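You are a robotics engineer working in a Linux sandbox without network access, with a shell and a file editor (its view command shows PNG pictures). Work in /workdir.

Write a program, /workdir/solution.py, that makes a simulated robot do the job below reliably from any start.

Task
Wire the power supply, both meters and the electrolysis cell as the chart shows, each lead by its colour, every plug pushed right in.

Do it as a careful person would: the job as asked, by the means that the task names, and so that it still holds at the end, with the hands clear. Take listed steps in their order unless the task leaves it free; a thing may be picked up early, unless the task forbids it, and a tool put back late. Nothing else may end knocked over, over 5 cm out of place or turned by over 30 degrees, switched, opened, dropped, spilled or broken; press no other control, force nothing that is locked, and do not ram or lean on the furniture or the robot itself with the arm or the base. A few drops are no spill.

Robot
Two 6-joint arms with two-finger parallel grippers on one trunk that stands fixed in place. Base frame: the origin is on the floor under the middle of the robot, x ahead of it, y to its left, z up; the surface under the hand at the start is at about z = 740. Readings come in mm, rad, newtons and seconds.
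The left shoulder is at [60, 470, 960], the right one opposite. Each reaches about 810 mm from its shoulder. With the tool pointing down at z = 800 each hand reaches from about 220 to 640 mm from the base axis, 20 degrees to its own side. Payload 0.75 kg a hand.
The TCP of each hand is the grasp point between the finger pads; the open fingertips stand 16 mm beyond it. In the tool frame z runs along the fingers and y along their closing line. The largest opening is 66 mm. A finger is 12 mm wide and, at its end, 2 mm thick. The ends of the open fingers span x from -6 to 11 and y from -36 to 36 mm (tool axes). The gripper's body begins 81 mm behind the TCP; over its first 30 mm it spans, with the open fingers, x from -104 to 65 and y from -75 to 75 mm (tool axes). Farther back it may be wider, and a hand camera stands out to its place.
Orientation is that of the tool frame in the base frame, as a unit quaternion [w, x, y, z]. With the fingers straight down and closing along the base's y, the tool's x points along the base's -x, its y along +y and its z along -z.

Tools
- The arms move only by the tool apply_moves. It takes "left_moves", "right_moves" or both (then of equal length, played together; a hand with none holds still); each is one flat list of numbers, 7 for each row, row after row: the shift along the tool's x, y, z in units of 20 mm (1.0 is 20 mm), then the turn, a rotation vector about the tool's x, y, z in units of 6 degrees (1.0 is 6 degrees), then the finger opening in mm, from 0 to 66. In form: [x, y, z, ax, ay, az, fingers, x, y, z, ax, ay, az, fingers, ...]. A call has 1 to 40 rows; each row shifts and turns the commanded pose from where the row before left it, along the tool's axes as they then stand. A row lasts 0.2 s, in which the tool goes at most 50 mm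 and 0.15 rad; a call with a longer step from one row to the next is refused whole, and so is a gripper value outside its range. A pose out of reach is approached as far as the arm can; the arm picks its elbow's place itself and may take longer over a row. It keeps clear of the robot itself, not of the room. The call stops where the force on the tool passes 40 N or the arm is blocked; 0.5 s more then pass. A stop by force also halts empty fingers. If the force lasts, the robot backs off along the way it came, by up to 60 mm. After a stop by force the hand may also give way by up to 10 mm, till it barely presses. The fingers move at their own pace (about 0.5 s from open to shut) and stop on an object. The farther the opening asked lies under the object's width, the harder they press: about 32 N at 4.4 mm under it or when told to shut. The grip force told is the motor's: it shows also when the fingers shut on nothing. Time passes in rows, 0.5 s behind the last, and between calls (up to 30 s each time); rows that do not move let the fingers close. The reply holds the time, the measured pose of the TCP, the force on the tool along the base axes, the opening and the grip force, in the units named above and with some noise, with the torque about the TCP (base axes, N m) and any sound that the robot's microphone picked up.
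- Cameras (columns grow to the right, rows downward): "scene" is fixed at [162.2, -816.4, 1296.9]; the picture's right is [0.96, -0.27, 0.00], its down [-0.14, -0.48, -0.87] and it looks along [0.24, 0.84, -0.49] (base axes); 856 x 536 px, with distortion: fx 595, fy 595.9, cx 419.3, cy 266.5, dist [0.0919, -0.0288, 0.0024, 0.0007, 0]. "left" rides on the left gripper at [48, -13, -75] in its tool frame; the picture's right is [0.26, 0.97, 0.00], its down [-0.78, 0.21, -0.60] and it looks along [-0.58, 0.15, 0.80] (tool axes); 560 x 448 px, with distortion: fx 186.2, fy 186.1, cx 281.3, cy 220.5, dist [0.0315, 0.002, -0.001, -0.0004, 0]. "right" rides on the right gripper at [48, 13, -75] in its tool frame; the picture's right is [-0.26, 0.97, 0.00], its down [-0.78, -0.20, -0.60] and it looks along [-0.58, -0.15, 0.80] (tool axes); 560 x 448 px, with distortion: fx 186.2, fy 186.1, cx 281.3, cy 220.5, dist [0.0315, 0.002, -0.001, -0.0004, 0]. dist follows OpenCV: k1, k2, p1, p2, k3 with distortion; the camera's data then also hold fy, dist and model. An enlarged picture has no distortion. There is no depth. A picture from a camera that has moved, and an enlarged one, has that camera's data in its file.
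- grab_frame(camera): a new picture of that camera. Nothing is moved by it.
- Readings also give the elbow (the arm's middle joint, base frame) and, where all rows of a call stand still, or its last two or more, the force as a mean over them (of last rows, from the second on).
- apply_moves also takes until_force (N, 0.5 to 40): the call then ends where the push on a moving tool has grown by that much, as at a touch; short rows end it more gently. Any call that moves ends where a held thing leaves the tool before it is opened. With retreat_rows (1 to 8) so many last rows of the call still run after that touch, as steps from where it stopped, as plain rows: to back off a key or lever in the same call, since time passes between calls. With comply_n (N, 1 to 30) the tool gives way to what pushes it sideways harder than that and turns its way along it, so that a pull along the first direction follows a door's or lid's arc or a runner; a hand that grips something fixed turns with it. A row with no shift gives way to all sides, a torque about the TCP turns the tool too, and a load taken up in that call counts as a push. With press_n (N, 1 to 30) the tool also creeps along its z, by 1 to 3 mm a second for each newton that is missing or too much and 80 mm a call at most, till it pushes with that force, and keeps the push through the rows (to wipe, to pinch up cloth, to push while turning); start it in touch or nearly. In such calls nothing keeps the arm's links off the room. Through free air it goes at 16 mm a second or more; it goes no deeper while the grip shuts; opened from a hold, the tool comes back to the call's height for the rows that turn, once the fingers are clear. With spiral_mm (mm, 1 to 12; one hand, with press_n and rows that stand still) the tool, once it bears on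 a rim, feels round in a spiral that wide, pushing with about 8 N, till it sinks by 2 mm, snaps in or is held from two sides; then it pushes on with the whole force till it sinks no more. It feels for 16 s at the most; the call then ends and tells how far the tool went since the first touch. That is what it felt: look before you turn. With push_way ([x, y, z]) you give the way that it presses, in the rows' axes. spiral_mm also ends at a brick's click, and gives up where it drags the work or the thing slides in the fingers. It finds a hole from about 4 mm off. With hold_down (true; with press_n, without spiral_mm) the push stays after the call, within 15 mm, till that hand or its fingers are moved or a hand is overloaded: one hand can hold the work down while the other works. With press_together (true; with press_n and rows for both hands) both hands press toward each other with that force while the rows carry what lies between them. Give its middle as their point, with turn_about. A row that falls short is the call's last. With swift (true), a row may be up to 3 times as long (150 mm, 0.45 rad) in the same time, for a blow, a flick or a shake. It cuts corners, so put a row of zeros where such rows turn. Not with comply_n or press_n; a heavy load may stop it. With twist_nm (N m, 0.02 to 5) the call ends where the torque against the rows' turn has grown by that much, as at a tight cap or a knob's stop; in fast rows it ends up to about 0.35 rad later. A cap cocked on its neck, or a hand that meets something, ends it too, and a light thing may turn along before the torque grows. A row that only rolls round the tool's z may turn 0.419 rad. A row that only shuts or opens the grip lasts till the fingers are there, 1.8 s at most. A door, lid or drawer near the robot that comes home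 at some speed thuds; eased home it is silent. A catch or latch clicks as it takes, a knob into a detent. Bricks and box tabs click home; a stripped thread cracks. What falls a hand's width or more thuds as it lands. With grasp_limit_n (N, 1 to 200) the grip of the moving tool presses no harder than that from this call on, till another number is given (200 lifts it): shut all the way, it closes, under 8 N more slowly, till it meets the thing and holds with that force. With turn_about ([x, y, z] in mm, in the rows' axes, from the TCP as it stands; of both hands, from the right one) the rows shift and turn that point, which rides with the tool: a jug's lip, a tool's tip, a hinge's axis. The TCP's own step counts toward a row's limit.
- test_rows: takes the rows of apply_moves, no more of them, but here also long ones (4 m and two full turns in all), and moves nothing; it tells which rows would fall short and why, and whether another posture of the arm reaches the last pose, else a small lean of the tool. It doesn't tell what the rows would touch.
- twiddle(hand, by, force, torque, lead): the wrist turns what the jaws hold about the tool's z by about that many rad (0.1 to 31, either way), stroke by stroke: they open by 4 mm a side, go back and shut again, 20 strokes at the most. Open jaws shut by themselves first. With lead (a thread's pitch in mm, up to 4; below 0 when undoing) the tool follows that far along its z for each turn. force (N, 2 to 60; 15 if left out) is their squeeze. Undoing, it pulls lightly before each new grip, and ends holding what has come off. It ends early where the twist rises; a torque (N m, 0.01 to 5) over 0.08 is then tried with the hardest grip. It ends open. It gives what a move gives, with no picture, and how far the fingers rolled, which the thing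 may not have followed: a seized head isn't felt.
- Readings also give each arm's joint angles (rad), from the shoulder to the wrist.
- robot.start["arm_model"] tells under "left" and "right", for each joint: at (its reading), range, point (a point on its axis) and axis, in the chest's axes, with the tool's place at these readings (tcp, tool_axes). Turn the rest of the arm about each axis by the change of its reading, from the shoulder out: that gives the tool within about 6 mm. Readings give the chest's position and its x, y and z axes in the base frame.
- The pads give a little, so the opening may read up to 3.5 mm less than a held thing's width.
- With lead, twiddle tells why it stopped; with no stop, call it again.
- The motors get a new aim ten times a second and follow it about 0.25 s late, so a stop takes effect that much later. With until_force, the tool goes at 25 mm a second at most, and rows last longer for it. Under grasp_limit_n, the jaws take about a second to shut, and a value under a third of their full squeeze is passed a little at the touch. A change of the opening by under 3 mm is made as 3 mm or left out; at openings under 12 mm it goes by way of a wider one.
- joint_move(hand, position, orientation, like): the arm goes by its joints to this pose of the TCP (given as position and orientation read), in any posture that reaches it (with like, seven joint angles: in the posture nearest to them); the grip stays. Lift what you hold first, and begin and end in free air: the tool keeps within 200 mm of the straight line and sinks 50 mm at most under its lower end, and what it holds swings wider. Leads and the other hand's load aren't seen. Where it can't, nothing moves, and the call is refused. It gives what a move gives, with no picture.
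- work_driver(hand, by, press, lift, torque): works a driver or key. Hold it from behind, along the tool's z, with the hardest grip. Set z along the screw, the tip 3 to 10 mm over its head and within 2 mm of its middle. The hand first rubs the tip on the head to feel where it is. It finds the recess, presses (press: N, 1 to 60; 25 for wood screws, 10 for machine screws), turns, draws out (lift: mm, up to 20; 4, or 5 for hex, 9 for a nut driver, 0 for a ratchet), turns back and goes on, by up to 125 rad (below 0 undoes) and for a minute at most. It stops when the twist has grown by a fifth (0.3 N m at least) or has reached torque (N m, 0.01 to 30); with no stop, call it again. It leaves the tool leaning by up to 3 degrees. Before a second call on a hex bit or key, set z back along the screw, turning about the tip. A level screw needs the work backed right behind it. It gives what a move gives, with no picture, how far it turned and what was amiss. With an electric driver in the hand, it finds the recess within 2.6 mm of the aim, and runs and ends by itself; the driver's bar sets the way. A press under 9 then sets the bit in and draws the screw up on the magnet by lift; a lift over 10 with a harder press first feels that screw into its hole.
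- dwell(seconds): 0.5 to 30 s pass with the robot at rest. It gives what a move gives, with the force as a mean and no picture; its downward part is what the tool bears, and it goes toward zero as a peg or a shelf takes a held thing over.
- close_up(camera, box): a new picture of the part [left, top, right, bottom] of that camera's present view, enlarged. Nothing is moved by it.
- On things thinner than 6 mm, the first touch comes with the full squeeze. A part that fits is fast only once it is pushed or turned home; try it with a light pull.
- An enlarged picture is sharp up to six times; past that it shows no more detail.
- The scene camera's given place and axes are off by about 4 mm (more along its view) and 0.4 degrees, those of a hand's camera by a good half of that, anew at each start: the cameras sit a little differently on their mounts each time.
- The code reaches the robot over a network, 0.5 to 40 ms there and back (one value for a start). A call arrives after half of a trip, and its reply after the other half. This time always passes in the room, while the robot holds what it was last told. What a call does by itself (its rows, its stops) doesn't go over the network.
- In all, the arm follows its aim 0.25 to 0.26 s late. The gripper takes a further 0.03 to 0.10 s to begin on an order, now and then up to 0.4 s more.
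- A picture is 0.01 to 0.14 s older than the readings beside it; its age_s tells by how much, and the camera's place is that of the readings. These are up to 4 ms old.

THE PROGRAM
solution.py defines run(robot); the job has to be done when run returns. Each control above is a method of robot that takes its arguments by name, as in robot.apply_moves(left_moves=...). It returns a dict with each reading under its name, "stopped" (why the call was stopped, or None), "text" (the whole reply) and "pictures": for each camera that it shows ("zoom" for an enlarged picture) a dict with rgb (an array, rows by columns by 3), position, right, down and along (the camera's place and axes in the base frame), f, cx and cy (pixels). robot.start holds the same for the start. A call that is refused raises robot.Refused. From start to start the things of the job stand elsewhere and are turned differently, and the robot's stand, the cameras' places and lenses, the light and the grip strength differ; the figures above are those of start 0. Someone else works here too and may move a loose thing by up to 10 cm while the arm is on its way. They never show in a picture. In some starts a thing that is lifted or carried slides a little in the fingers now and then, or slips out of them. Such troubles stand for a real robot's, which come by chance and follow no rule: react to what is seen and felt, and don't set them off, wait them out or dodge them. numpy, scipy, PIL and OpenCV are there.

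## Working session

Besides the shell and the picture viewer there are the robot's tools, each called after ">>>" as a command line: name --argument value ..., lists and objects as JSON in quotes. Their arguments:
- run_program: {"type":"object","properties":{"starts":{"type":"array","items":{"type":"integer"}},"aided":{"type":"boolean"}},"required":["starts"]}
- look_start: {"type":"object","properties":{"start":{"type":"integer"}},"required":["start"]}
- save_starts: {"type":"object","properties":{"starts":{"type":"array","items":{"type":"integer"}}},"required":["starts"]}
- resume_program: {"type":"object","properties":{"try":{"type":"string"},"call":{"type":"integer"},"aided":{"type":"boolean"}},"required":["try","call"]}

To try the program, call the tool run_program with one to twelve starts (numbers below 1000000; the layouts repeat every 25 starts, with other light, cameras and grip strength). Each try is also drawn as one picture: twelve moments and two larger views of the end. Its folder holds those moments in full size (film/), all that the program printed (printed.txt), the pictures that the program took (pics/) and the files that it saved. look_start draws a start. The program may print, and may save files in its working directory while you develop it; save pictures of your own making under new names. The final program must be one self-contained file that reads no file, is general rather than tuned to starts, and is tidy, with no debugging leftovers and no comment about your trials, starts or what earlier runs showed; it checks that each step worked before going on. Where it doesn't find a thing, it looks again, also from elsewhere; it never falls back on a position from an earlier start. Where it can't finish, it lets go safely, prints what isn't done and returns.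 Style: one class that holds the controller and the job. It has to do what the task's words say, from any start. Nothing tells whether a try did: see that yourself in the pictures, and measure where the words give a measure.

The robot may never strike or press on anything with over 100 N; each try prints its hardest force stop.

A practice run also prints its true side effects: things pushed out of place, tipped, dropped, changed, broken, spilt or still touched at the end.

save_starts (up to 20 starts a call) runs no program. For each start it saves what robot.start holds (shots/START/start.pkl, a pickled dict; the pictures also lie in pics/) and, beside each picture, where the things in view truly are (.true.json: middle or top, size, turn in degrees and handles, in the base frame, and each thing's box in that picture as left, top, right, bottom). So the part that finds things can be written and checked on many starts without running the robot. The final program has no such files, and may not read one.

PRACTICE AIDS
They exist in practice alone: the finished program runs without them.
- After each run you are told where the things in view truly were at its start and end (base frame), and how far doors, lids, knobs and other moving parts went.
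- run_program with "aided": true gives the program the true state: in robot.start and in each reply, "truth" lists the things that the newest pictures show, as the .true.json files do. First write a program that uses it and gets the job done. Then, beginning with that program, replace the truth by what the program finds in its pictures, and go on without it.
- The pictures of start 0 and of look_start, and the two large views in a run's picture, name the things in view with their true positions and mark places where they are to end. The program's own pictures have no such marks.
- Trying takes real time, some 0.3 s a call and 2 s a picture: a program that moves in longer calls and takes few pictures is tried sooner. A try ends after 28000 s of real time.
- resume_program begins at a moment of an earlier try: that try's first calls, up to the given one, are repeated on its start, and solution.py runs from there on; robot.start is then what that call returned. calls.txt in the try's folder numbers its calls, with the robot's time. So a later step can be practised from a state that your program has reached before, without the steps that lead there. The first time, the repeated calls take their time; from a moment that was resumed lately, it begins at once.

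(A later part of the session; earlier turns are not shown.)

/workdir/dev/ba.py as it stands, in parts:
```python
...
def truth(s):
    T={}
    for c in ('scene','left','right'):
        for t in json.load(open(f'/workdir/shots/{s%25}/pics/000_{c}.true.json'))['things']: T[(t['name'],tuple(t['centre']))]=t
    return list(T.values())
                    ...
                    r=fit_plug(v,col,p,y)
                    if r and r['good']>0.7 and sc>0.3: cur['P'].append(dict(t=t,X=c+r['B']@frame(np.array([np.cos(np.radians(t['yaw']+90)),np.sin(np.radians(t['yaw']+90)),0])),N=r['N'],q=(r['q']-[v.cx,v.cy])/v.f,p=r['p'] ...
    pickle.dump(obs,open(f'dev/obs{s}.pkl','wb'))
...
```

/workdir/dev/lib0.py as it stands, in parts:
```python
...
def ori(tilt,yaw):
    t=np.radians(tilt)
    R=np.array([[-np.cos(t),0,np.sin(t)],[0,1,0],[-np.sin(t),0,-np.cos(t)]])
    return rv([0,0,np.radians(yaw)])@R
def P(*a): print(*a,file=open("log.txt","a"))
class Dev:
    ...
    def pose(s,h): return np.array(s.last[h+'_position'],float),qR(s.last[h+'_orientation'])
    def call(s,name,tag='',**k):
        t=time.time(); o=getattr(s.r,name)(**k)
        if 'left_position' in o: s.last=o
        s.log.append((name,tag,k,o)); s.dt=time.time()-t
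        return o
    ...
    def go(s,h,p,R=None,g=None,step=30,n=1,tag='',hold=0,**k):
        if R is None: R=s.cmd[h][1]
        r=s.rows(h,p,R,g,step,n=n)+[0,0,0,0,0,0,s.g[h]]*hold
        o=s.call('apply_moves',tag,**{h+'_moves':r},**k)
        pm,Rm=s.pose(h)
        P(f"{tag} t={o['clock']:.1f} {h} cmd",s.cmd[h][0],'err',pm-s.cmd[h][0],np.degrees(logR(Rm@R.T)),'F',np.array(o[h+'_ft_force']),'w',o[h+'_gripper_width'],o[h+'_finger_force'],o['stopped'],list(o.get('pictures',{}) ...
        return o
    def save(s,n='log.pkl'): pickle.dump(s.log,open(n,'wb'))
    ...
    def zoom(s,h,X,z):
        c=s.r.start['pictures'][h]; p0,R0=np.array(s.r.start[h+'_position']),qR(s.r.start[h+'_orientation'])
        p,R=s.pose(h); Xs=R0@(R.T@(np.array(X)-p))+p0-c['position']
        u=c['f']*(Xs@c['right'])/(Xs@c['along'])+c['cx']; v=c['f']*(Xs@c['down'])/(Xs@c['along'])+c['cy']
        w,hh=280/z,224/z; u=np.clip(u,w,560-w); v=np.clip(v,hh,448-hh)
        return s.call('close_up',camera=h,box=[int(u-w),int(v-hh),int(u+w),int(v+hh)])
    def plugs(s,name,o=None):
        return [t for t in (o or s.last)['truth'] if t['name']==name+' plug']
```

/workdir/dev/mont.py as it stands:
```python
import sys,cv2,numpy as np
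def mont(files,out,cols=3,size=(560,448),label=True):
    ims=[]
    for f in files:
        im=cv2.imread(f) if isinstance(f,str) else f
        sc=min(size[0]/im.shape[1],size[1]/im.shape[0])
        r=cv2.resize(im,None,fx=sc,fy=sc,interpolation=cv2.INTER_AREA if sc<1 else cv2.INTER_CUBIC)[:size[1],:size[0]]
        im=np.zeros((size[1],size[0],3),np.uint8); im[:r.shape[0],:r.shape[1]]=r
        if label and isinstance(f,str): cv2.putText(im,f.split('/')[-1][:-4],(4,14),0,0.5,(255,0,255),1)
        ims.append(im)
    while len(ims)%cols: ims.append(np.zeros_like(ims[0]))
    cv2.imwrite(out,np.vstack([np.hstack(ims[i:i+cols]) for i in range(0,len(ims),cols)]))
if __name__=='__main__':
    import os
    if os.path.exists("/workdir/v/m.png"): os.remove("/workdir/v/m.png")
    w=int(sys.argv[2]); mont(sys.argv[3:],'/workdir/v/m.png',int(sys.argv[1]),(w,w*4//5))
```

View /workdir/v/m.png

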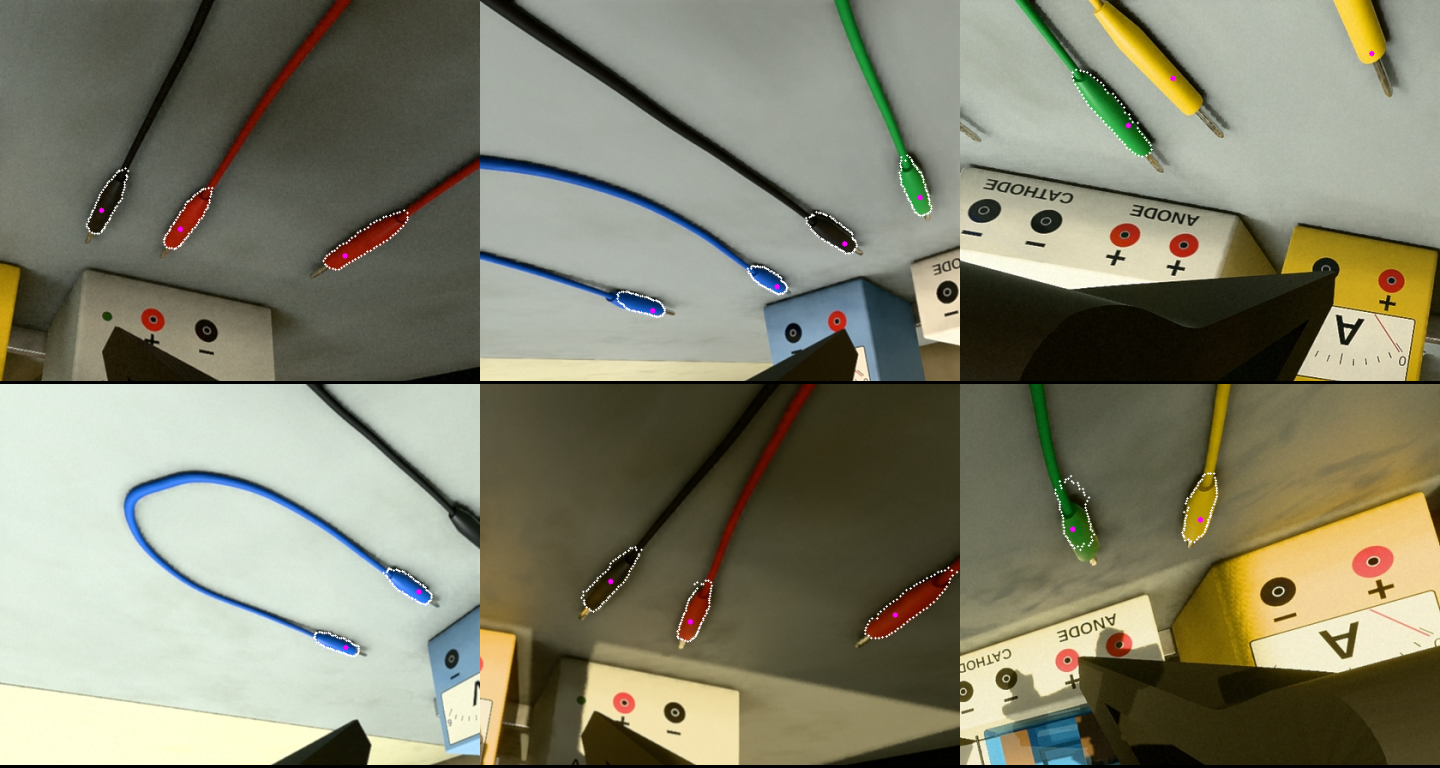

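```bash
cd /workdir; sed -i "s/r\['good'\]>0.7/r['good']>0.45/; /for o in (obs\[4\]/d" dev/ba.py; python3 dev/ba.py > /dev/null; cat > dev/ba2.py <<'EOF'
import sys; sys.path.insert(0,'/workdir/dev')
from ba import *
from scipy.sparse import lil_matrix
ISRED=np.array([0,1,1,0,1,1,0,0,1,0])
def solve(s,verbose=True):
    obs=pickle.load(open(f'dev/obs{s}.pkl','rb')); A=[t for t in truth(s) if t['name']=='ammeter'][0]
    ya=A['centre'][1]; xf=A['centre'][0]-60
    S=np.c_[np.full(10,xf),ya+np.array([210,165,25,-25,-115,-155,-210,-250,-350,-400]),np.full(10,775.)]
    for o in obs:
        D=o['D']; o['M']=[]
        if len(D)<2: continue
        X=np.array([d['X'] for d in D]); red=np.array([d['red']>0.6 for d in D])
        cost=lambda dy:np.minimum(abs(X[:,1,None]+dy-S[None,:,1])+100*(red[:,None]!=ISRED[None]),30)
        dy=min(np.arange(-40,41),key=lambda dy:cost(dy).min(1).sum()); C=cost(dy)
        o['M']=[(C[i].argmin(),D[i]['ray']) for i in range(len(D)) if C[i].min()<24]
    obs=[o for o in obs if len(o['M'])>=3 and len(o['P'])>=1]
    def res(x,split=False):
        Sx=x[:30].reshape(10,3); out=[]
        for o,e in zip(obs,x[30:].reshape(-1,6)):
            E=Rot.from_rotvec(np.radians(e[3:])).as_matrix(); R=E@o['R']; c=o['tcp']+e[:3]+E@(o['c']-o['tcp']); r=[]
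            for k,d in o['M']: q=(Sx[k]-c)@R; r+=list((q[:2]/q[2]-d[:2]/d[2])*372/0.3)
            for p in o['P']: q=(p['X']-c)@R; r+=list((((q[:,:2]/q[:,2:]-p['q'])*p['N']).sum(1)*372/4)[::2])
            out.append(np.r_[r,e[:3]/15])
        return out if split else np.concatenate(out+[(x[:30]-S.ravel())/100])
    x0=np.r_[S.ravel(),np.zeros(6*len(obs))]; n=[len(r) for r in res(x0,True)]
    sp=lil_matrix((sum(n)+30,len(x0))); sp[:,:30]=1; i=0
    for k,m in enumerate(n): sp[i:i+m,30+6*k:36+6*k]=1; i+=m
    r=least_squares(res,x0,loss='soft_l1',max_nfev=40)
    print(s,A['centre'],A['yaw'],'rms',np.sqrt(np.mean(r.fun**2)).round(2)); Sx=r.x[:30].reshape(10,3)
    print(Sx.T.round(1)); print('gaps',np.linalg.norm(np.diff(Sx,axis=0),axis=1).round(1))
    for o,e in zip(obs,r.x[30:].reshape(-1,6)): print(o['h'][0],np.round(o['tcp']).astype(int),len(o['M']),len(o['P']),e.round(1)); o['e']=e
    return obs
for s in (0,2,7): pickle.dump(solve(s),open(f'dev/sol{s}.pkl','wb'))
EOF
time python3 dev/ba2.py
```

```text
0 [592.0, 77.0, 801.0] -94.0 rms 2.01
[[ 525.8  524.4  535.1  531.4  528.3  529.8  531.7  533.2  532.   531.6]
 [ 287.6  243.2  105.6   57.7  -37.3  -77.2 -129.  -168.8 -274.6 -322.8]
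 [ 772.8  773.2  774.4  774.7  775.5  775.8  776.2  776.6  777.3  777.7]]
gaps [ 44.4 138.   48.   95.1  39.9  51.9  39.8 105.8  48.1]
l [331 228 875] 5 2 [-2.5  1.7  2.4  0.4  0.  -1.4]
l [336 194 886] 5 3 [-3.2  2.8  2.2  0.4 -0.  -1.4]
l [377 166 883] 5 2 [-1.2  1.   2.7  0.4  0.1 -1.5]
l [386 131 870] 8 4 [-1.7  1.8  3.   0.3 -0.1 -1.5]
l [360 106 922] 9 3 [-2.5  2.1  2.   0.4 -0.3 -1.4]
l [354  74 866] 7 2 [-1.8  0.7  3.4  0.4  0.3 -1.4]
l [356  42 852] 6 2 [-1.6 -0.2  3.3  0.4 -0.3 -1.3]
l [346  13 908] 8 2 [-2.4  0.5  2.6  0.5 -0.4 -1.3]
l [363 -18 848] 3 2 [-3.1  1.2  2.7  0.3 -0.8 -1.4]
l [359 -82 891] 8 4 [-3.8  1.6  2.8  0.4 -0.8 -1.2]
r [ 344 -298  916] 4 4 [-1.7 -4.5 -0.8 -0.4  0.3 -2.2]
r [ 386 -272  849] 3 4 [ 2.5 -7.2  0.3 -0.5 -1.1 -2.6]
r [ 327 -240  882] 7 4 [ 2.3 -6.7 -1.1 -0.8 -1.3 -3. ]
r [ 344 -210  907] 5 1 [-0.2 -3.2  0.3 -1.3  1.6 -2.6]
r [ 383 -179  900] 6 1 [ 1.4 -6.3 -1.8 -1.4  0.5 -3. ]
r [ 391 -147  880] 8 3 [ 5.9 -8.3 -0.1 -0.6 -0.6 -2.7]
r [ 351 -118  846] 8 4 [ 4.5 -9.3 -1.8 -1.4  0.1 -2.7]
r [328 -85 914] 8 3 [ 5.4 -6.8 -2.7 -1.1  0.3 -2.5]
r [336 -55 861] 5 4 [ 3.7 -7.  -3.7 -1.5  1.  -2.3]
r [331 -24 857] 7 3 [ 3.9 -7.1 -4.3 -1.5  1.4 -2.1]
r [341   3 843] 4 3 [ 3.  -7.1 -4.  -1.2  1.3 -1.7]
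r [380  38 878] 6 2 [ 3.9 -3.9 -4.6 -1.   2.2 -0.9]
2 [544.0, 187.0, 801.0] -90.0 rms 1.55
[[ 478.2  477.5  482.7  483.1  485.   485.6  486.1  486.2  476.4  482.7]
 [ 399.7  352.4  211.7  163.6   63.    22.7  -29.7  -69.8 -163.7 -211.5]
 [ 773.7  775.8  778.1  777.7  776.7  776.3  775.8  775.5  773.4  773. ]]
gaps [ 47.4 140.8  48.  100.6  40.3  52.4  40.1  94.5  48.2]
l [287 335 878] 7 2 [ 0.5 -0.3  1.7  2.4 -3.4 -0.3]
l [291 303 890] 7 2 [ 1.1 -1.3  2.   1.7 -3.9 -0.3]
l [330 275 881] 4 2 [-0.1  0.3  1.4  2.6 -3.5 -0.6]
l [339 242 867] 7 4 [ 2.   0.6  1.6  2.3 -3.3 -0.5]
l [308 182 866] 7 2 [ 1.9  0.8  2.4  1.8 -3.5 -0.9]
l [310 151 853] 4 3 [ 2.3  0.6  2.1  2.5 -2.6 -0.5]
l [303 124 914] 8 1 [ 0.4  1.9  1.5  2.2 -3.  -0.6]
l [315  92 848] 3 4 [ 1.1  0.5  3.   2.3 -2.4 -0.3]
l [302  61 862] 7 3 [ 0.7  0.8  1.9  2.2 -2.8 -0.4]
l [311  29 898] 9 1 [ 1.3 -0.8  0.4  2.1 -3.3  0.2]
r [ 293 -195  913] 7 3 [ 1.6  2.7 -0.3 -1.1 -2.8  2.5]
r [ 337 -164  851] 5 4 [ 1.6  5.8  0.2 -1.  -2.   2.8]
r [ 278 -131  883] 8 5 [ 0.7  5.3  0.9 -0.1 -2.5  3.4]
r [ 297 -102  908] 6 2 [ 3.1  1.7 -0.6 -0.7 -4.   2.6]
r [335 -71 900] 6 2 [ 1.2  2.2  1.3 -0.2 -3.8  3.4]
r [342 -37 877] 8 2 [-0.9  5.7  1.6 -0.5 -2.2  3. ]
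r [305 -10 846] 8 3 [ 1.5  4.7  3.  -0.3 -2.9  3. ]
r [280  23 914] 10 3 [-0.5  4.1  1.4 -0.5 -2.8  2.3]
r [290  52 861] 8 3 [ 0.9  2.4  2.  -0.5 -3.7  2.1]
r [285  76 861] 8 2 [ 0.2  0.7  1.4 -0.4 -3.8  1.1]
r [294 104 841] 4 1 [ 1.8  1.   0.5 -1.  -3.5  1. ]
r [295 108 856] 5 1 [ 1.1  1.6  0.6 -1.  -3.5  0.7]
7 [580.0, 38.0, 801.0] -87.0 rms 2.43
[[ 531.3  530.   519.4  521.8  533.7  533.1  532.4  532.1  520.7  517.7]
 [ 229.9  191.3   61.3   13.3  -84.4 -124.2 -175.7 -215.4 -322.1 -368.8]
 [ 770.6  771.1  771.2  772.4  774.7  775.8  777.   777.9  780.2  781.3]]
gaps [ 38.6 130.4  48.   98.5  39.8  51.5  39.7 107.3  46.8]
l [318 188 875] 7 1 [ 0.9 -4.8  1.5 -1.5 -1.5 -3.9]
l [324 155 886] 3 3 [-2.4 -3.1  7.3 -1.6  0.8 -4.7]
l [363 125 883] 6 2 [-0.4 -5.5  5.6 -1.3 -2.7 -3.4]
l [374  92 870] 8 3 [-2.7 -5.8  9.2 -1.1 -0.6 -2.9]
l [348  64 921] 10 1 [-5.1 -7.1  7.5 -1.5 -1.7 -3. ]
l [345  34 866] 8 1 [-5.3 -6.2  6.1 -2.1 -3.7 -4.1]
l [345   2 852] 6 1 [-4.3 -6.1  5.2 -1.1 -5.1 -1.6]
l [336 -26 906] 8 1 [-6.8 -3.7  8.1 -1.7 -4.7 -1.9]
r [ 332 -342  915] 6 3 [-2.5 -2.1 -0.3  1.8 -0.1 -2.1]
r [ 374 -313  848] 3 3 [-3.9 -5.6 -0.4  1.  -0.2 -3. ]
r [ 316 -279  883] 7 3 [-2.9 -3.3 -0.3  0.2  1.1 -3.6]
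r [ 335 -251  906] 6 2 [-4.7 -2.2  3.1  0.9  2.2 -2.4]
r [ 380 -187  881] 8 3 [-2.5 -7.2 -0.9  0.5  1.4 -3. ]
r [ 342 -159  843] 6 3 [-0.8 -7.1  1.3  0.   2.2 -2.7]
r [ 320 -126  915] 10 4 [ 0.3 -6.5  2.5  0.5  3.3 -2.6]
r [326 -97 860] 5 3 [-2.8 -5.1 -0.1  0.2  2.5 -2.5]
r [321 -66 855] 5 1 [-4.5 -2.4  2.  -0.   3.1 -2.8]
r [332 -38 843] 4 2 [-0.8 -2.2 -0.6 -0.3  2.8 -2.9]
r [371  -3 877] 6 2 [-2.5  1.6  0.1  0.1  3.6 -2.5]
real	1m3.002s
user	1m14.589s
sys	0m0.181s
```

```bash
cd /workdir; cat > dev/e4.py <<'EOF'
def extra(o): return [x for x in o['text'].split('\n') if not x.startswith(('left_','right_','chest','clock','left joints','right joints'))]
def run(robot):
    d=Dev(robot); h='left'; d.g[h]=0
    S=np.array([524.4,243.2,776.]); a=np.array([1,-0.017,0])
    d.cmd[h]=(np.array([482.1,242.2,784.2]),ori(30,0))
    d.call('grab_frame',camera=h)
    def plug():
        t=max(d.plugs('red'),key=lambda t:t['centre'][2]); y=np.radians(t['yaw']+90); e=np.radians(90-t['tilt'])
        return np.array(t['centre'])+27*np.array([np.cos(y),np.sin(y),0])-S,t['yaw']+90,t['tilt']
    for off in ([0,0],[1.5,0],[0,2],[0,-2],[3,0],[0,3.5]):
        P('=== off',off)
        goal=np.array([-6,off[0],off[1]])
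        for it in range(4):
            e=goal-plug()[0]
            if it and abs(e[1:]).max()<0.7: break
            p=d.cmd[h][0]+e
            d.go(h,p-20*a,tag=' back'); d.go(h,p,step=5,tag=' fwd'); P(plug())
        d.zoom(h,d.pose(h)[0]+[35,0,-10],6)
        p0=d.cmd[h][0].copy()
        for i in range(14):
            o=d.go(h,d.cmd[h][0]+3*a,tag=f'  push{i}',hold=2); P('     ',plug(),extra(o))
            if i==5: d.zoom(h,d.pose(h)[0]+[25,0,-10],6)
            if np.linalg.norm(o[h+'_ft_force'])>28: break
        d.zoom(h,d.pose(h)[0]+[25,0,-10],6)
        for i in range(4):
            o=d.go(h,d.cmd[h][0]-(d.cmd[h][0]-p0+15*a)/(4-i),step=4,tag='  pull',hold=2); P('     ',plug(),extra(o))
        d.go(h,p0)
    d.save()
EOF
cat dev/lib0.py dev/e4.py > solution.py
```

```text
(no output)
```

>>> resume_program --try "runs/005_start0" --call 21 --aided true

```text
start 0: the program ran to its end; ended at 187 s after 159 calls; force stops 0; side effects: el red lead a is still touched; picture: runs/006_start0/film.png
truly, at the start (base frame, mm): red lead middle [359.0, 265.0, 743.0]; red plug middle [449.0, 325.0, 746.0], turned -84.0 degrees; red plug middle [460.0, 226.0, 746.0], turned -84.0 degrees; yellow lead middle [334.0, 39.0, 743.0]; yellow plug middle [429.0, 93.0, 746.0], turned -88.0 degrees; yellow plug middle [432.0, -7.0, 746.0], turned -88.0 degrees; black lead middle [311.0, -18.0, 742.0]; black plug middle [460.0, 176.0, 746.0], turned -90.0 degrees; black plug middle [458.0, -214.0, 746.0], turned -90.0 degrees; green lead middle [351.0, -84.0, 743.0]; green plug middle [458.0, -44.0, 746.0], turned -99.0 degrees; green plug middle [442.0, -153.0, 746.0], turned -99.0 degrees; blue lead middle [380.0, -316.0, 743.0]; blue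 plug middle [487.0, -295.0, 746.0], turned -106.0 degrees; blue plug middle [459.0, -391.0, 746.0], turned -106.0 degrees; ammeter middle [592.0, 77.0, 801.0], turned -94.0 degrees
truly, at the end (base frame, mm): red lead middle [409.0, 222.0, 743.0]; red plug middle [490.0, 248.0, 779.0], turned -104.0 degrees; red plug middle [496.0, 207.0, 746.0], turned -69.0 degrees; yellow lead middle [334.0, 39.0, 743.0]; yellow plug middle [432.0, -7.0, 746.0], turned -88.0 degrees; black lead middle [311.0, -18.0, 742.0]; black plug middle [460.0, 176.0, 746.0], turned -90.0 degrees; black plug middle [458.0, -214.0, 746.0], turned -90.0 degrees; green lead middle [351.0, -84.0, 743.0]; green plug middle [458.0, -44.0, 746.0], turned -99.0 degrees; green plug middle [442.0, -153.0, 746.0], turned -99.0 degrees; blue lead middle [380.0, -316.0, 743.0]; blue plug middle [487.0, -295.0, 746.0], turned -106.0 degrees; blue plug middle [459.0, -391.0, 746.0], turned -106.0 degrees; power supply middle [591.0, 260.0, 796.0], turned -86.0 degrees; ammeter middle [592.0, 77.0, 801.0], turned -94.0 degrees
```

```bash
cd /workdir/runs/006_start0; python3 - <<'EOF'
import re
L=open('log.txt').read().split('\n')
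out=[]
for l in L[:130]:
    l=l.replace('array','').replace(' left ',' ')
    m=re.match(r'\s*(\w+) t=\S+ cmd \[(.*?)\] err \[(.*?)\] \[(.*?)\] F \[(.*?)\] w (\S+) (\S+) (\S+)',l)
    f=lambda s:','.join(f'{float(x):.0f}' for x in s.split())
    if m:
        if m[1]!='back': out.append(f'\n{m[1]} c {f(m[2])} e {f(m[3])} F {f(m[5])} w{m[6]} ')
    else: out.append(re.sub(r'\s+',' ',re.sub(r'(\.\d)\d',r'\1',l)))
print(''.join(out))
EOF
cd pics; python3 /workdir/dev/mont.py 6 280 $(ls *zoom.png | tail -18)
```

```text
=== off [0, 0]
fwd c 483,245,788 e -3,-2,1 F -4,2,1 w10.4 (([-5.4, -2.1, 1. ]), -2.0, 90)
fwd c 482,247,787 e -2,0,1 F -3,3,1 w10.4 (([-5.4, 1.8, 0. ]), -2.0, 90)
fwd c 481,246,787 e -2,-1,1 F -3,3,1 w10.4 (([-6.4, -1.1, 0. ]), -2.0, 90)
fwd c 482,247,787 e -1,-1,1 F -4,2,2 w10.4 (([-4.4, -0.1, 0. ]), -2.0, 90)
push0 c 485,247,787 e -1,-2,0 F -4,2,1 w10.4  (([-2.4, -1.1, -1. ]), -2.0, 90) []
push1 c 488,247,787 e -2,-2,0 F -5,3,1 w10.4  (([-0.4, -1.1, -1. ]), -2.0, 90) []
push2 c 491,247,787 e -4,-2,-0 F -10,5,3 w10.4  (([ 0.5, -1.1, -1. ]), -2.0, 90) []
push3 c 494,247,787 e -4,-2,-1 F -6,3,3 w10.4  (([ 4.5, -1.1, -2. ]), -2.0, 91) []
push4 c 497,247,787 e -4,-2,-1 F -9,4,4 w10.4  (([ 6.5, -1.1, -2. ]), -2.0, 91) []
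push5 c 500,246,787 e -6,-2,-1 F -14,6,6 w10.4  (([ 6.5, -1.1, -2. ]), -2.0, 92) []
push6 c 503,246,787 e -9,-2,-2 F -20,7,10 w10.4  (([ 7.6 , -0.6, -2. ]), -1.0, 93) []
push7 c 506,246,787 e -12,-2,-2 F -23,10,13 w10.4  (([ 7.6 , -0.6, -2. ]), -1.0, 94) []
pull c 496,247,787 e -2,-3,-2 F -6,1,9 w10.4  (([ 7.6 , -0.6, -3. ]), -1.0, 94) []
pull c 486,247,787 e 5,-2,-2 F 7,-4,-1 w10.6  (([ 4.5, -1.1, -2. ]), -2.0, 93) []
pull c 477,247,787 e 1,1,-8 F 4,-2,-3 w10.6  (([-9.4, 1.8, -8. ]), -2.0, 93) []
pull c 467,247,787 e -0,2,-8 F 4,-3,-4 w10.6  (([-20.4, 3.8, -9. ]), -2.0, 93) [] t=44.3 cmd [481.7 246.7 787.2 ] err [-1.7 -0.4 0. ] [-0.1 -0.0 -0.5 ] F [-3.2 2.5 1.2] w 10.6 32.0 None [] 0.9s=== off [1.5, 0]
fwd c 482,247,787 e -0,-2,0 F -5,3,1 w10.6 (([-4.4, -1.1, 0. ]), -2.0, 94)
fwd c 481,250,787 e -2,-2,2 F -3,3,1 w10.6 (([-7.4, 2.8, 1. ]), -2.0, 94)
fwd c 482,249,786 e -1,-2,2 F -4,2,2 w10.6 (([-4.4, 0.8, 0. ]), -2.0, 94)
push0 c 485,249,786 e -1,-3,0 F -4,2,1 w10.6  (([-2.4, -0.1, -1. ]), -2.0, 93) []
push1 c 488,249,786 e -3,-3,-0 F -5,2,1 w10.6  (([-0.4, -0.1, -2. ]), -2.0, 93) []
push2 c 491,249,786 e -4,-4,-1 F -5,3,1 w10.6  (([ 0.5, -1.1, -2. ]), -2.0, 93) []
push3 c 494,248,786 e -5,-4,-1 F -12,5,5 w10.6  (([ 2.5, -1.1, -2. ]), -2.0, 93) []
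push4 c 497,248,786 e -6,-4,-2 F -14,7,6 w10.6  (([ 4.5, -1.1, -3. ]), -2.0, 95) []
push5 c 500,248,786 e -8,-4,-2 F -17,7,8 w10.6  (([ 5.5, -1.1, -3. ]), -2.0, 94) []
push6 c 503,248,786 e -11,-4,-2 F -22,8,11 w10.6  (([ 5.5, -1.1, -3. ]), -2.0, 95) []
push7 c 506,248,786 e -12,-5,-3 F -24,10,12 w10.6  (([ 6.6 , -1.6, -3. ]), -1.0, 96) []
pull c 496,248,786 e -3,-5,-3 F -2,-1,3 w10.6  (([ 6.5, -2.1, -3. ]), -2.0, 96) []
pull c 487,249,786 e 6,-4,-2 F 14,-8,-6 w10.6  (([ 5.5, -1.6, -3. ]), -3.0, 95) []
pull c 477,249,786 e 0,0,-8 F 4,-3,-4 w10.6  (([-9.4, 2.3, -9. ]), -3.0, 94) []
pull c 467,249,786 e -0,2,-8 F 4,-3,-4 w10.6  (([-19.4, 4.8, -9. ]), -2.0, 94) [] t=66.8 cmd [482.0 248.7 786.2 ] err [-1.2 -2.8 0.9 ] [-0.1 -0.0 -0.5 ] F [-3.7 2.9 1.9] w 10.6 32.1 None [] 0.9s=== off [0, 2]
fwd c 481,249,788 e -1,-3,0 F -3,3,2 w10.6 (([-5.4, 0.3, 1. ]), -3.0, 95)
fwd c 481,249,789 e -0,-3,0 F -5,2,1 w10.6 (([-5.4, -0.6, 2. ]), -3.0, 95)
push0 c 484,249,789 e -1,-3,1 F -5,3,1 w10.6  (([-2.4, -0.6, 3. ]), -3.0, 95) []
push1 c 487,249,789 e -3,-4,-1 F -9,4,3 w10.6  (([-2.4, -1.6, 1. ]), -3.0, 95) []
push2 c 490,249,789 e -6,-4,-1 F -10,4,4 w10.6  (([-2.4, -1.6, 0. ]), -3.0, 95) []
push3 c 493,249,789 e -9,-6,-4 F -14,4,4 w10.6  (([-2.4, -3.6, -2. ]), -3.0, 94) []
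push4 c 496,249,789 e -12,-6,-4 F -19,7,7 w10.6  (([-2.4, -3.1, -2. ]), -2.0, 94) []
push5 c 499,249,789 e -15,-6,-6 F -20,6,5 w10.6  (([-2.4, -3.1, -4. ]), -2.0, 97) []
push6 c 502,249,789 e -12,-5,-8 F -16,7,1 w10.6  (([ 2.5, -2.6, -5. ]), -3.0, 99) []
push7 c 505,249,789 e -15,-5,-8 F -18,6,3 w10.6  (([ 3.5, -2.6, -5. ]), -3.0, 99) []
push8 c 508,248,789 e -14,-7,-8 F -17,6,3 w10.6  (([ 6.5, -5.0, -5. ]), -4.0, 100) []
push9 c 511,248,789 e -15,-8,-9 F -18,6,3 w10.6  (([ 8.5, -6.0, -6. ]), -4.0, 101) []
push10 c 514,248,789 e -16,-10,-8 F -18,5,1 w10.6  (([10.5, -8.0, -5. ]), -4.0, 101) []
push11 c 517,248,789 e -17,-11,-9 F -20,6,3 w10.6  (([12.5 , -9.5, -6. ]), -5.0, 101) []
push12 c 520,248,789 e -19,-11,-9 F -22,6,5 w10.6  (([13.5 , -9.5, -6. ]), -5.0, 102) []
push13 c 523,248,789 e -21,-11,-11 F -26,9,5 w10.6  (([ 13.5 , -10.5, -7. ]), -5.0, 104) []
pull c 509,248,789 e -7,-11,-11 F 2,-5,-4 w10.6  (([ 13.4, -11.0, -7. ]), -6.0, 106) []
pull c 494,249,789 e 0,-0,-8 F 4,-4,-4 w10.6  (([ 6.5 , 1.4, -4. ]), -5.0, 103) []
pull c 480,249,789 e -1,1,-8 F 5,-2,-3 w10.6  (([-8.5 , 2.4, -5. ]), -5.0, 103) []
pull c 466,249,789 e 1,0,-7 F 5,-2,-4 w10.6  (([-21.5 , 2.4, -4. ]), -5.0, 103) [] t=94.5 cmd [480.8 248.9 789.2 ] err [ 0.9 -3.2 0.9 ] [-0.1 -0.0 -0.5 ] F [-3.2 2.9 1.6] w 10.6 31.9 None [] 0.9s=== off [0, -2]
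fwd c 480,250,782 e -1,-2,1 F -4,3,2 w10.6 (([-7.5 , 1.4, -2. ]), -5.0, 104)
fwd c 482,249,782 e -0,-2,2 F -4,2,1 w10.6 (([-5.5 , -0.5, -1. ]), -5.0, 104)
fwd c 481,250,781 e -1,-1,2 F -3,3,2 w10.6 (([-7.5 , 0.4, -3. ]), -5.0, 104)
fwd c 483,249,782 e 0,-4,3 F -4,2,2 w10.6 (([-4.5 , -1.5, -1. ]), -5.0, 104)
```

View /workdir/v/m.png

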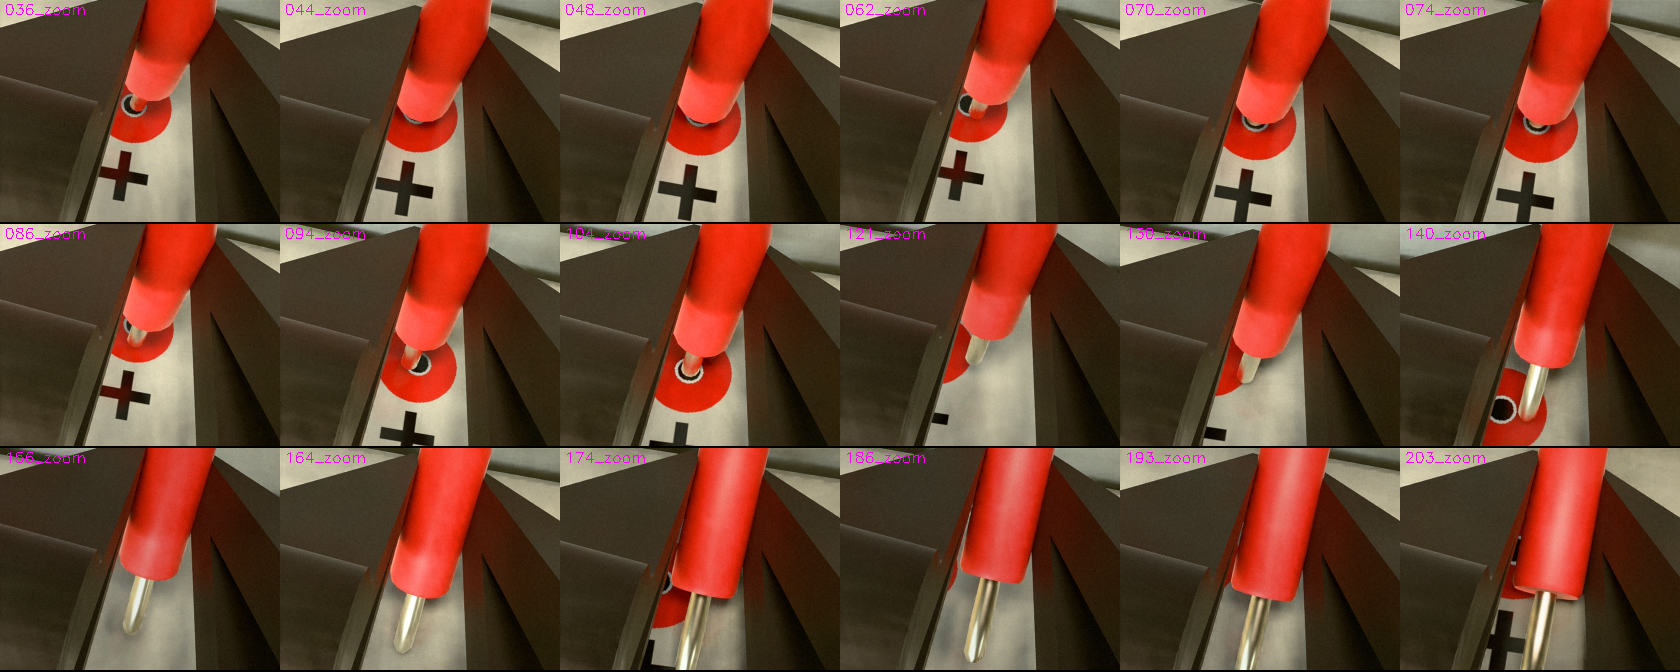

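```bash
cd /workdir; cat > dev/kin.py <<'EOF'
import numpy as np, pickle
from scipy.spatial.transform import Rotation as Rot
np.set_printoptions(precision=2, suppress=True, linewidth=200)
def qR(q): return Rot.from_quat([q[1],q[2],q[3],q[0]]).as_matrix()
def rv(v): return Rot.from_rotvec(v).as_matrix()
def logR(R): return Rot.from_matrix(R).as_rotvec()
J6=[0,1,3,4,5,6]
class Kin:
    def __init__(s,st,h):
        m=st['arm_model'][h]; o=np.array(st['chest position'])
        s.q0=np.array(m['at'])[J6]; s.pt=np.array(m['point'])[J6]+o; s.ax=np.array(m['axis'])[J6]; s.ax/=np.linalg.norm(s.ax,axis=1)[:,None]
        s.p0=np.array(m['tcp'])+o; s.R0=Rot.from_matrix(np.array(m['tool_axes']).T).as_matrix(); s.lim=np.array(m['range'])[J6]
    def fk(s,q):
        R=np.eye(3); t=np.zeros(3); A=[];P=[]
        for a,p,d in zip(s.ax,s.pt,q-s.q0):
            A.append(R@a); P.append(R@p+t); E=rv(a*d); t=t+R@(p-E@p); R=R@E
        p=R@s.p0+t; A=np.array(A); return p,R@s.R0,np.vstack([np.cross(A,p-np.array(P)).T,A.T])
    def ik(s,p,R,q):
        q=np.array(q,float)
        for i in range(30):
            pp,RR,J=s.fk(q); e=np.r_[p-pp,logR(R@RR.T)]
            if np.linalg.norm(e*[1,1,1,200,200,200])<0.01: break
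            d=np.linalg.solve(J,e); q+=d/max(1,abs(d).max()/0.3)
        return q
def replay(run,cmd0=None,st=None):
    L=pickle.load(open(f'/workdir/runs/{run}/log.pkl','rb')); out=[]
    K={h:Kin(st,h) for h in ('left','right')}
    cmd=cmd0 or {h:(np.array(st[h+'_position']),qR(st[h+'_orientation'])) for h in K}
    for n,tag,k,o in L:
        if n!='apply_moves': continue
        if o['stopped'] or 'reach' in o['text']: break
        for h in K:
            if h+'_moves' in k:
                p,R=cmd[h]
                for r in np.array(k[h+'_moves']).reshape(-1,7): p=p+R@r[:3]*20; R=R@rv(np.radians(r[3:6]*6))
                cmd[h]=(p,R); qr=np.array(o[h+'_joint angles'])[J6]; pm=np.array(o[h+'_position'])
                pf,Rf,J=K[h].fk(qr); q=K[h].ik(pm,qR(o[h+'_orientation']),qr); qc=K[h].ik(p,R,qr)
                tau=J[:3].T@np.array(o[h+'_ft_force'])/1000+J[3:].T@np.array(o[h+'_wrist_torque'])
                out.append(dict(h=h,tag=tag,q=q,qr=qr,e=qc-q,tau=tau,fk=pf-pm,J=J))
    return out
if __name__=='__main__':
    from lib0 import ori
    st=pickle.load(open('/workdir/shots/0/start.pkl','rb'))
    A=replay('006_start0',{'left':(np.array([482.1,242.2,784.2]),ori(30,0))},st); B=replay('003_start0',None,st)+replay('004_start0',None,st)
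    print('fk err',np.abs([a['fk'] for a in A+B]).max(0))
    e=np.array([a['e'] for a in A]); t=np.array([a['tau'] for a in A])
    for j in range(6):
        c=np.polyfit(e[:,j],t[:,j],1); print(j,c,'res',np.std(t[:,j]-np.polyval(c,e[:,j])).round(3),'range mrad',e[:,j].min()*1000//1,e[:,j].max()*1000//1)
    import matplotlib
EOF
cd dev; python3 kin.py; cat > t2.py <<'EOF'
from kin import *
for s,run in ((0,'004_start0'),(2,'004_start2'),(7,'004_start7')):
    st=pickle.load(open(f'/workdir/shots/{s}/start.pkl','rb')); B=replay(run,None,st)
    for h in ('left','right'):
        b=[a for a in B if a['h']==h]
        if len(b)<6: continue
        q=np.array([a['q'] for a in b]); dq=np.diff(q,axis=0); e=np.array([a['e'] for a in b])[1:]*1000; t=np.array([a['tau'] for a in b])[1:]
        for j in range(6): print(s,h[0],j,'up',e[dq[:,j]>0.02,j].round().astype(int),'down',e[dq[:,j]<-0.02,j].round().astype(int),'K',np.polyfit(e[:,j]/1000,t[:,j],1).round(1))
EOF
python3 t2.py
```

```text
fk err [0.73 1.11 0.87]
0 [-49.74  -0.01] res 0.371 range mrad -43.0 7.0
1 [-27.25   0.32] res 1.022 range mrad -29.0 10.0
2 [-210.47    2.29] res 1.232 range mrad -24.0 29.0
3 [-15.04  -0.01] res 0.361 range mrad -44.0 6.0
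4 [-77.47   0.28] res 0.888 range mrad -24.0 8.0
5 [-0.25  0.01] res 0.049 range mrad -5.0 50.0
0 l 0 up [ 5  5  2  1 -2 -1  1] down [ -6  -4  -2   2 -16] K [-23.3  -0.2]
0 l 1 up [18  9 10 10  5 -9] down [ -6 -11  -9 -20 -37  -8] K [-20.2   0.1]
0 l 2 up [ 2  8 -8 23  2] down [-12  -4 -17 -13 -11  -2  19] K [-37.2   0.1]
0 l 3 up [ 1  7  3 -1  3] down [ -6  -5 -14   3  -5  -3  -9] K [-0.3  0. ]
0 l 4 up [ 0 -2  2  5  1 -7] down [  7  -2  -8  -7 -12 -14   5] K [32.5  0.2]
0 l 5 up [  8  -1   4 -11  -5  13] down [  6  -2  -1  -6  -2   9 -17] K [0.5 0. ]
0 r 0 up [ 9 -5  0  3  1] down [-3 -1  0 -6] K [-50.9  -0.3]
0 r 1 up [  4   9   9   5   9   2  -1 -21] down [ -3 -13 -18  -5] K [-50.1   0. ]
0 r 2 up [14 10  9  2  4] down [ 0 -5 -3  5  8 40] K [6.9 0.2]
0 r 3 up [ 1  3 19 -1  3 -1  1  0] down [-11 -46  -5  -7 -10] K [-0.5  0.1]
0 r 4 up [ 13   1  -1  -1  -3 -19] down [ -9   6  -4  -3 -11 -17   5] K [-34.7   0.2]
0 r 5 up [-2 42 10  1  8  5  9] down [  2 -24   5  17  -9] K [ 0.8 -0. ]
2 l 0 up [ 9 13  4  0  0  8  1] down [  7  -3  -1   0 -16] K [ 6.5 -0. ]
2 l 1 up [ 6  1 -1  9  7  6] down [-18  -9  -3 -17 -24   4] K [-28.2  -0. ]
2 l 2 up [12 13  9  4 -3] down [ -5  -1  -3  -6 -15] K [-114.9   -0. ]
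2 l 3 up [14  6  3  7  6] down [-4 27 28 15 -2 -1  2  0] K [-2.4  0. ]
2 l 4 up [ 6 -5 -6  3  7] down [  7   2   2  -6 -12  -5   0] K [ 2.1 -0. ]
2 l 5 up [  9 -21 -20   3  -2  -2] down [ -6 -14   0   0  -5  -5 -14] K [-1.4  0. ]
2 r 0 up [-4  4  3  3] down [-2 -2 -2] K [-84.5  -0.4]
2 r 1 up [14 18 14  6  9  8] down [  0 -17 -13] K [-33.5   0.5]
2 r 2 up [-10   5   8  -2] down [-13 -13  -8 -14] K [-124.5   -0.1]
2 r 3 up [ 5  9 15 13] down [ 4  3 -9 -3 -4] K [1.3 0.1]
2 r 4 up [ 0  3 -3  4] down [ -4  -2 -11  -3 -11] K [60.3  0.6]
2 r 5 up [-12  -1  12  -3  -1] down [ -7   8 -14] K [0.9 0. ]
7 l 0 up [ 2  2 -5  1  4  0] down [-5 -4 -2 -1] K [-24.9  -0.2]
7 l 1 up [11  8  6  9  0] down [ -8 -10 -14] K [-49.6   0.3]
7 l 2 up [4 5 1] down [-10  -8  -6 -13 -10   3] K [-116.     0.1]
7 l 3 up [5 2 6 6] down [-2 -4 -3 -4 -2] K [1.2 0.1]
7 l 4 up [ 7  3 -1  3  9  2] down [ -5  -7  -8 -11] K [30.7  0.3]
7 l 5 up [-2 -3 -3  4] down [-6 -9 -7 -6 -7] K [3.4 0. ]Traceback (most recent call last):
  File "/workdir/dev/kin.py", line 49, in <module>
    import matplotlib
ModuleNotFoundError: No module named 'matplotlib'
```

```bash
cd /workdir/dev; sed -i '/import matplotlib/d' kin.py; cat > t2.py <<'EOF'
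from kin import *
from lib0 import ori
st=pickle.load(open('/workdir/shots/0/start.pkl','rb'))
A=replay('006_start0',{'left':(np.array([482.1,242.2,784.2]),ori(30,0))},st)
L=[o for n,t,k,o in pickle.load(open('/workdir/runs/006_start0/log.pkl','rb')) if n=='apply_moves']
for a,o in list(zip(A,L))[6:20]: print(a['tag'].strip().ljust(6),(a['e']*1000).round().astype(int),a['tau'].round(1),o['left_ft_force'],o['left_wrist_torque'])
print(A[10]['q']); print(A[10]['J'].round(1))
EOF
python3 t2.py
```

```text
back   [  5 -22   9  -9   1  15] [ 0.2  0.7 -1.2 -0.1 -0.5  0. ] [4.4, -3.1, -3.4] [0.12, 0.06, 0.12]
fwd    [-1  4 -4 -2  5  7] [-0.  -0.2  1.2  0.1  0.3 -0. ] [-3.7, 2.3, 1.7] [-0.15, -0.04, -0.12]
push0  [-3  3 -4  0  5  4] [ 0.1 -0.1  1.1  0.1  0.3 -0. ] [-3.5, 1.9, 1.4] [-0.11, -0.06, -0.11]
push1  [-5  4 -7  4  5 -4] [-0.   0.2  1.8  0.2  0.6 -0. ] [-4.8, 2.8, 1.3] [-0.09, -0.04, -0.1]
push2  [-8  4 -9  0  1 -5] [0.  0.2 3.3 0.4 1.1 0. ] [-9.5, 5.1, 3.1] [-0.11, -0.12, -0.06]
push3  [-8  2 -5 -9 -2  5] [ 0.2 -0.3  1.9  0.2  0.8  0. ] [-6.3, 2.9, 3.1] [0.01, 0.0, 0.01]
push4  [ -8   3  -7 -13  -3   8] [ 0.3 -0.1  2.9  0.4  1.1  0. ] [-9.1, 4.2, 3.6] [-0.07, -0.04, -0.02]
push5  [-10   6 -13  -8  -2  -1] [ 0.6 -0.5  4.3  0.6  1.7  0. ] [-14.4, 6.1, 6.5] [-0.04, -0.01, 0.01]
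push6  [-15   8 -16 -16 -10   5] [ 1.5 -1.4  5.3  0.7  2.1 -0. ] [-20.0, 7.1, 10.2] [-0.03, -0.07, -0.02]
push7  [-19  10 -22 -16 -13  -2] [ 1.1 -1.9  6.2  0.8  2.7  0. ] [-23.2, 9.5, 12.8] [0.02, -0.03, 0.03]
pull   [ -9  -7   6 -10 -12   1] [ 0.7 -3.  -0.1  0.2  0.5  0.1] [-5.7, 0.7, 8.6] [0.15, 0.23, 0.24]
pull   [  4 -13  17  -6   4  17] [ 0.1 -1.1 -3.1 -0.4 -1.1 -0. ] [7.3, -4.0, -0.9] [0.0, -0.08, -0.03]
pull   [  3 -22  11  -7   0  12] [ 0.   0.6 -1.1 -0.1 -0.4  0. ] [4.1, -2.4, -2.8] [0.11, 0.06, 0.07]
pull   [  2 -21   6   1  -2   4] [ 0.4  1.  -0.8  0.  -0.5  0.1] [3.6, -3.2, -3.9] [0.13, 0.05, 0.15]
[ 0.6   0.53  1.91 -0.84  0.38  1.34]
[[-225.  -142.9 -331.9  -62.7  -39.5   -0. ]
 [-426.8   97.8  227.1  -17.   194.4    0.1]
 [  -0.  -479.3 -276.5  -35.8  -23.6   -0. ]
 [   0.     0.6    0.6   -0.5    0.8   -0.5]
 [   0.     0.8    0.8    0.4    0.2    0. ]
 [  -1.     0.    -0.     0.8    0.5    0.9]]
```

```bash
cd /workdir; sed -n '20,38p' runs/006_start0/calls.txt | tr '\n' ';'; cat > dev/e5.py <<'EOF'
def extra(o): return [x for x in o['text'].split('\n') if not x.startswith(('left_','right_','chest','clock','left joints','right joints'))]
def run(robot):
    d=Dev(robot); h='left'; d.g[h]=0; K=Kin(pickle.load(open('/workdir/shots/0/start.pkl','rb')),h)
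    S=np.array([522,243.2,776.]); a=np.array([1,-0.017,0])
    d.cmd[h]=(np.array([481.7,246.7,787.2]),ori(30,0))
    d.call('grab_frame',camera=h)
    def plug():
        t=max(d.plugs('red'),key=lambda t:t['centre'][2]); y=np.radians(t['yaw']+90); e=np.radians(90-t['tilt'])
        return (np.array(t['centre'])+27*np.array([np.cos(y),np.sin(y),0])-S).round(1).tolist(),t['yaw']+90,t['tilt'],[(t['centre'][:2],t['yaw']) for t in d.last['truth'] if t['name']=='power supply']
    def show(o): print(d.pose(h)[0].round(1),'e',(d.cmd[h][0]-d.pose(h)[0]).round(),'F',o[h+'_ft_force'],plug(),extra(o))
    for i in range(2): show(d.go(h,d.cmd[h][0]+3*a,hold=2))
    J=K.fk(np.array(d.last[h+'_joint angles'])[J6])[2]; J[:3]/=1000
    C=J@np.diag(1/np.array([70,200,280,50,200,20.]))@J.T
    for i in range(13):
        F=-np.array(d.last[h+'_ft_force']); want=a*min(F@a+4,26); dF=want-F; dF=a*(dF@a)+0.6*(dF-a*(dF@a))
        m=C[:,:3]@dF
        show(d.go(h,d.cmd[h][0]+m[:3]*1000,rv(m[3:])@d.cmd[h][1],hold=3))
    d.zoom(h,d.pose(h)[0]+[25,0,-10],6)
    d.call('close_up',camera='scene',box=[410,170,480,230])
    d.save()
EOF
(cat dev/lib0.py; sed -n '/^J6/,/^def replay/p' dev/kin.py | head -n -1; cat dev/e5.py) > solution.py
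```

```text
20 19.6 s apply_moves;21 19.6 s grab_frame;22 19.6 s grab_frame;23 20.3 s apply_moves;24 21.8 s apply_moves;25 22.5 s apply_moves;26 24.1 s apply_moves;27 24.8 s apply_moves;28 26.3 s apply_moves;29 27.0 s apply_moves;30 28.5 s apply_moves;31 28.5 s close_up;32 29.7 s apply_moves;33 30.8 s apply_moves;34 31.9 s apply_moves;35 33.0 s apply_moves;36 34.1 s apply_moves;37 35.2 s apply_moves;38 35.2 s close_up;
```

>>> resume_program --try "runs/006_start0" --call 31 --aided true

```text
start 0: the program crashed; ended at 48 s after 16 calls; force stops 0; side effects: el red lead a is still touched; picture: runs/007_start0/film.png
truly, at the start (base frame, mm): red lead middle [359.0, 265.0, 743.0]; red plug middle [449.0, 325.0, 746.0], turned -84.0 degrees; red plug middle [460.0, 226.0, 746.0], turned -84.0 degrees; yellow lead middle [334.0, 39.0, 743.0]; yellow plug middle [429.0, 93.0, 746.0], turned -88.0 degrees; yellow plug middle [432.0, -7.0, 746.0], turned -88.0 degrees; black lead middle [311.0, -18.0, 742.0]; black plug middle [460.0, 176.0, 746.0], turned -90.0 degrees; black plug middle [458.0, -214.0, 746.0], turned -90.0 degrees; green lead middle [351.0, -84.0, 743.0]; green plug middle [458.0, -44.0, 746.0], turned -99.0 degrees; green plug middle [442.0, -153.0, 746.0], turned -99.0 degrees; blue lead middle [380.0, -316.0, 743.0]; blue plug middle [487.0, -295.0, 746.0], turned -106.0 degrees; blue plug middle [459.0, -391.0, 746.0], turned -106.0 degrees; ammeter middle [592.0, 77.0, 801.0], turned -94.0 degrees
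truly, at the end (base frame, mm): red lead middle [403.0, 229.0, 756.0]; red plug middle [518.0, 246.0, 777.0], turned -91.0 degrees; red plug middle [472.0, 217.0, 746.0], turned -62.0 degrees; yellow lead middle [334.0, 39.0, 743.0]; yellow plug middle [432.0, -7.0, 746.0], turned -88.0 degrees; black lead middle [311.0, -18.0, 742.0]; black plug middle [460.0, 176.0, 746.0], turned -90.0 degrees; black plug middle [458.0, -214.0, 746.0], turned -90.0 degrees; green lead middle [351.0, -84.0, 743.0]; green plug middle [458.0, -44.0, 746.0], turned -99.0 degrees; green plug middle [442.0, -153.0, 746.0], turned -99.0 degrees; blue lead middle [380.0, -316.0, 743.0]; blue plug middle [487.0, -295.0, 746.0], turned -106.0 degrees; blue plug middle [459.0, -391.0, 746.0], turned -106.0 degrees; power supply middle [596.0, 268.0, 796.0], turned -90.0 degrees; ammeter middle [592.0, 77.0, 801.0], turned -94.0 degrees
[483.5 244.7 787.7] e [ 1.  2. -0.] F [-3.5, 1.7, 1.1] ([-0.0, -1.1, -1.0], -2.0, 90, [([582.0, 263.0], -91.0)]) []
[485.3 245.  787.3] e [ 2.  2. -0.] F [-3.8, 3.0, 2.3] ([2.0, -1.1, -1.0], -2.0, 90, [([582.0, 263.0], -91.0)]) []
[486.1 245.2 787.5] e [10. 10.  4.] F [-6.1, -1.1, -0.8] ([3.0, -1.1, -1.0], -2.0, 90, [([582.0, 263.0], -91.0)]) []
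[486.9 245.3 787.5] e [13. 12.  6.] F [-10.8, 1.9, -1.9] ([4.0, -0.1, -1.0], -2.0, 90, [([582.0, 263.0], -91.0)]) []
[487.6 245.4 787.7] e [17. 19.  7.] F [-11.0, -1.2, -1.4] ([4.0, -0.6, -1.0], -3.0, 90, [([582.0, 263.0], -91.0)]) []
[490.8 245.2 789.2] e [18. 21.  7.] F [-11.7, -1.1, -1.8] ([7.0, -1.1, 1.0], -2.0, 86, [([582.0, 263.0], -91.0)]) []
[491.6 245.3 789.3] e [21. 23.  9.] F [-16.7, 0.6, -0.3] ([8.0, -1.1, 1.0], -2.0, 86, [([582.0, 263.0], -91.0)]) []
[492.9 245.7 789.4] e [25. 27. 12.] F [-17.3, -0.9, -2.9] ([10.0, -0.1, 1.0], -2.0, 86, [([583.0, 264.0], -91.0)]) []
[499.9 253.2 790.6] e [21. 22. 11.] F [-14.4, -0.3, -3.9] ([16.0, 6.4, 1.0], -3.0, 85, [([591.0, 269.0], -93.0)]) []
[501.3 252.8 789.6] e [23. 26. 12.] F [-17.6, -0.9, 1.3] ([18.0, 6.9, 1.0], -2.0, 85, [([592.0, 269.0], -93.0)]) []
[502.3 252.2 790. ] e [26. 28. 16.] F [-19.5, -1.6, -4.9] ([19.0, 5.9, 1.0], -2.0, 85, [([593.0, 269.0], -92.0)]) []
[502.6 251.8 790.1] e [28. 30. 15.] F [-18.5, -2.2, -4.0] ([19.0, 5.9, 1.0], -2.0, 85, [([593.0, 269.0], -92.0)]) []
[503.3 250.9 790.2] e [29. 32. 15.] F [-19.9, -2.5, -4.8] ([20.0, 5.3, 1.0], -1.0, 85, [([593.0, 268.0], -92.0)]) []
[505.  249.7 789.9] e [29. 33. 15.] F [-19.7, -2.0, -4.5] ([21.0, 4.3, 1.0], -1.0, 85, [([595.0, 268.0], -91.0)]) []
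[506.4 248.2 789.8] e [29. 35. 14.] F [-20.9, -3.4, -2.5] ([23.0, 2.3, 1.0], -1.0, 85, [([596.0, 268.0], -90.0)]) []
Traceback (most recent call last):
  File "solution.py", line 90, in run
    d.zoom(h,d.pose(h)[0]+[25,0,-10],6)
    ~~~~~~^^^^^^^^^^^^^^^^^^^^^^^^^^^^^
  File "solution.py", line 48, in zoom
    c=s.r.start['pictures'][h]; p0,R0=np.array(s.r.start[h+'_position']),qR(s.r.start[h+'_orientation'])
      ~~~~~~~~~~~~~~~~~~~~~^^^
KeyError: 'left'
```

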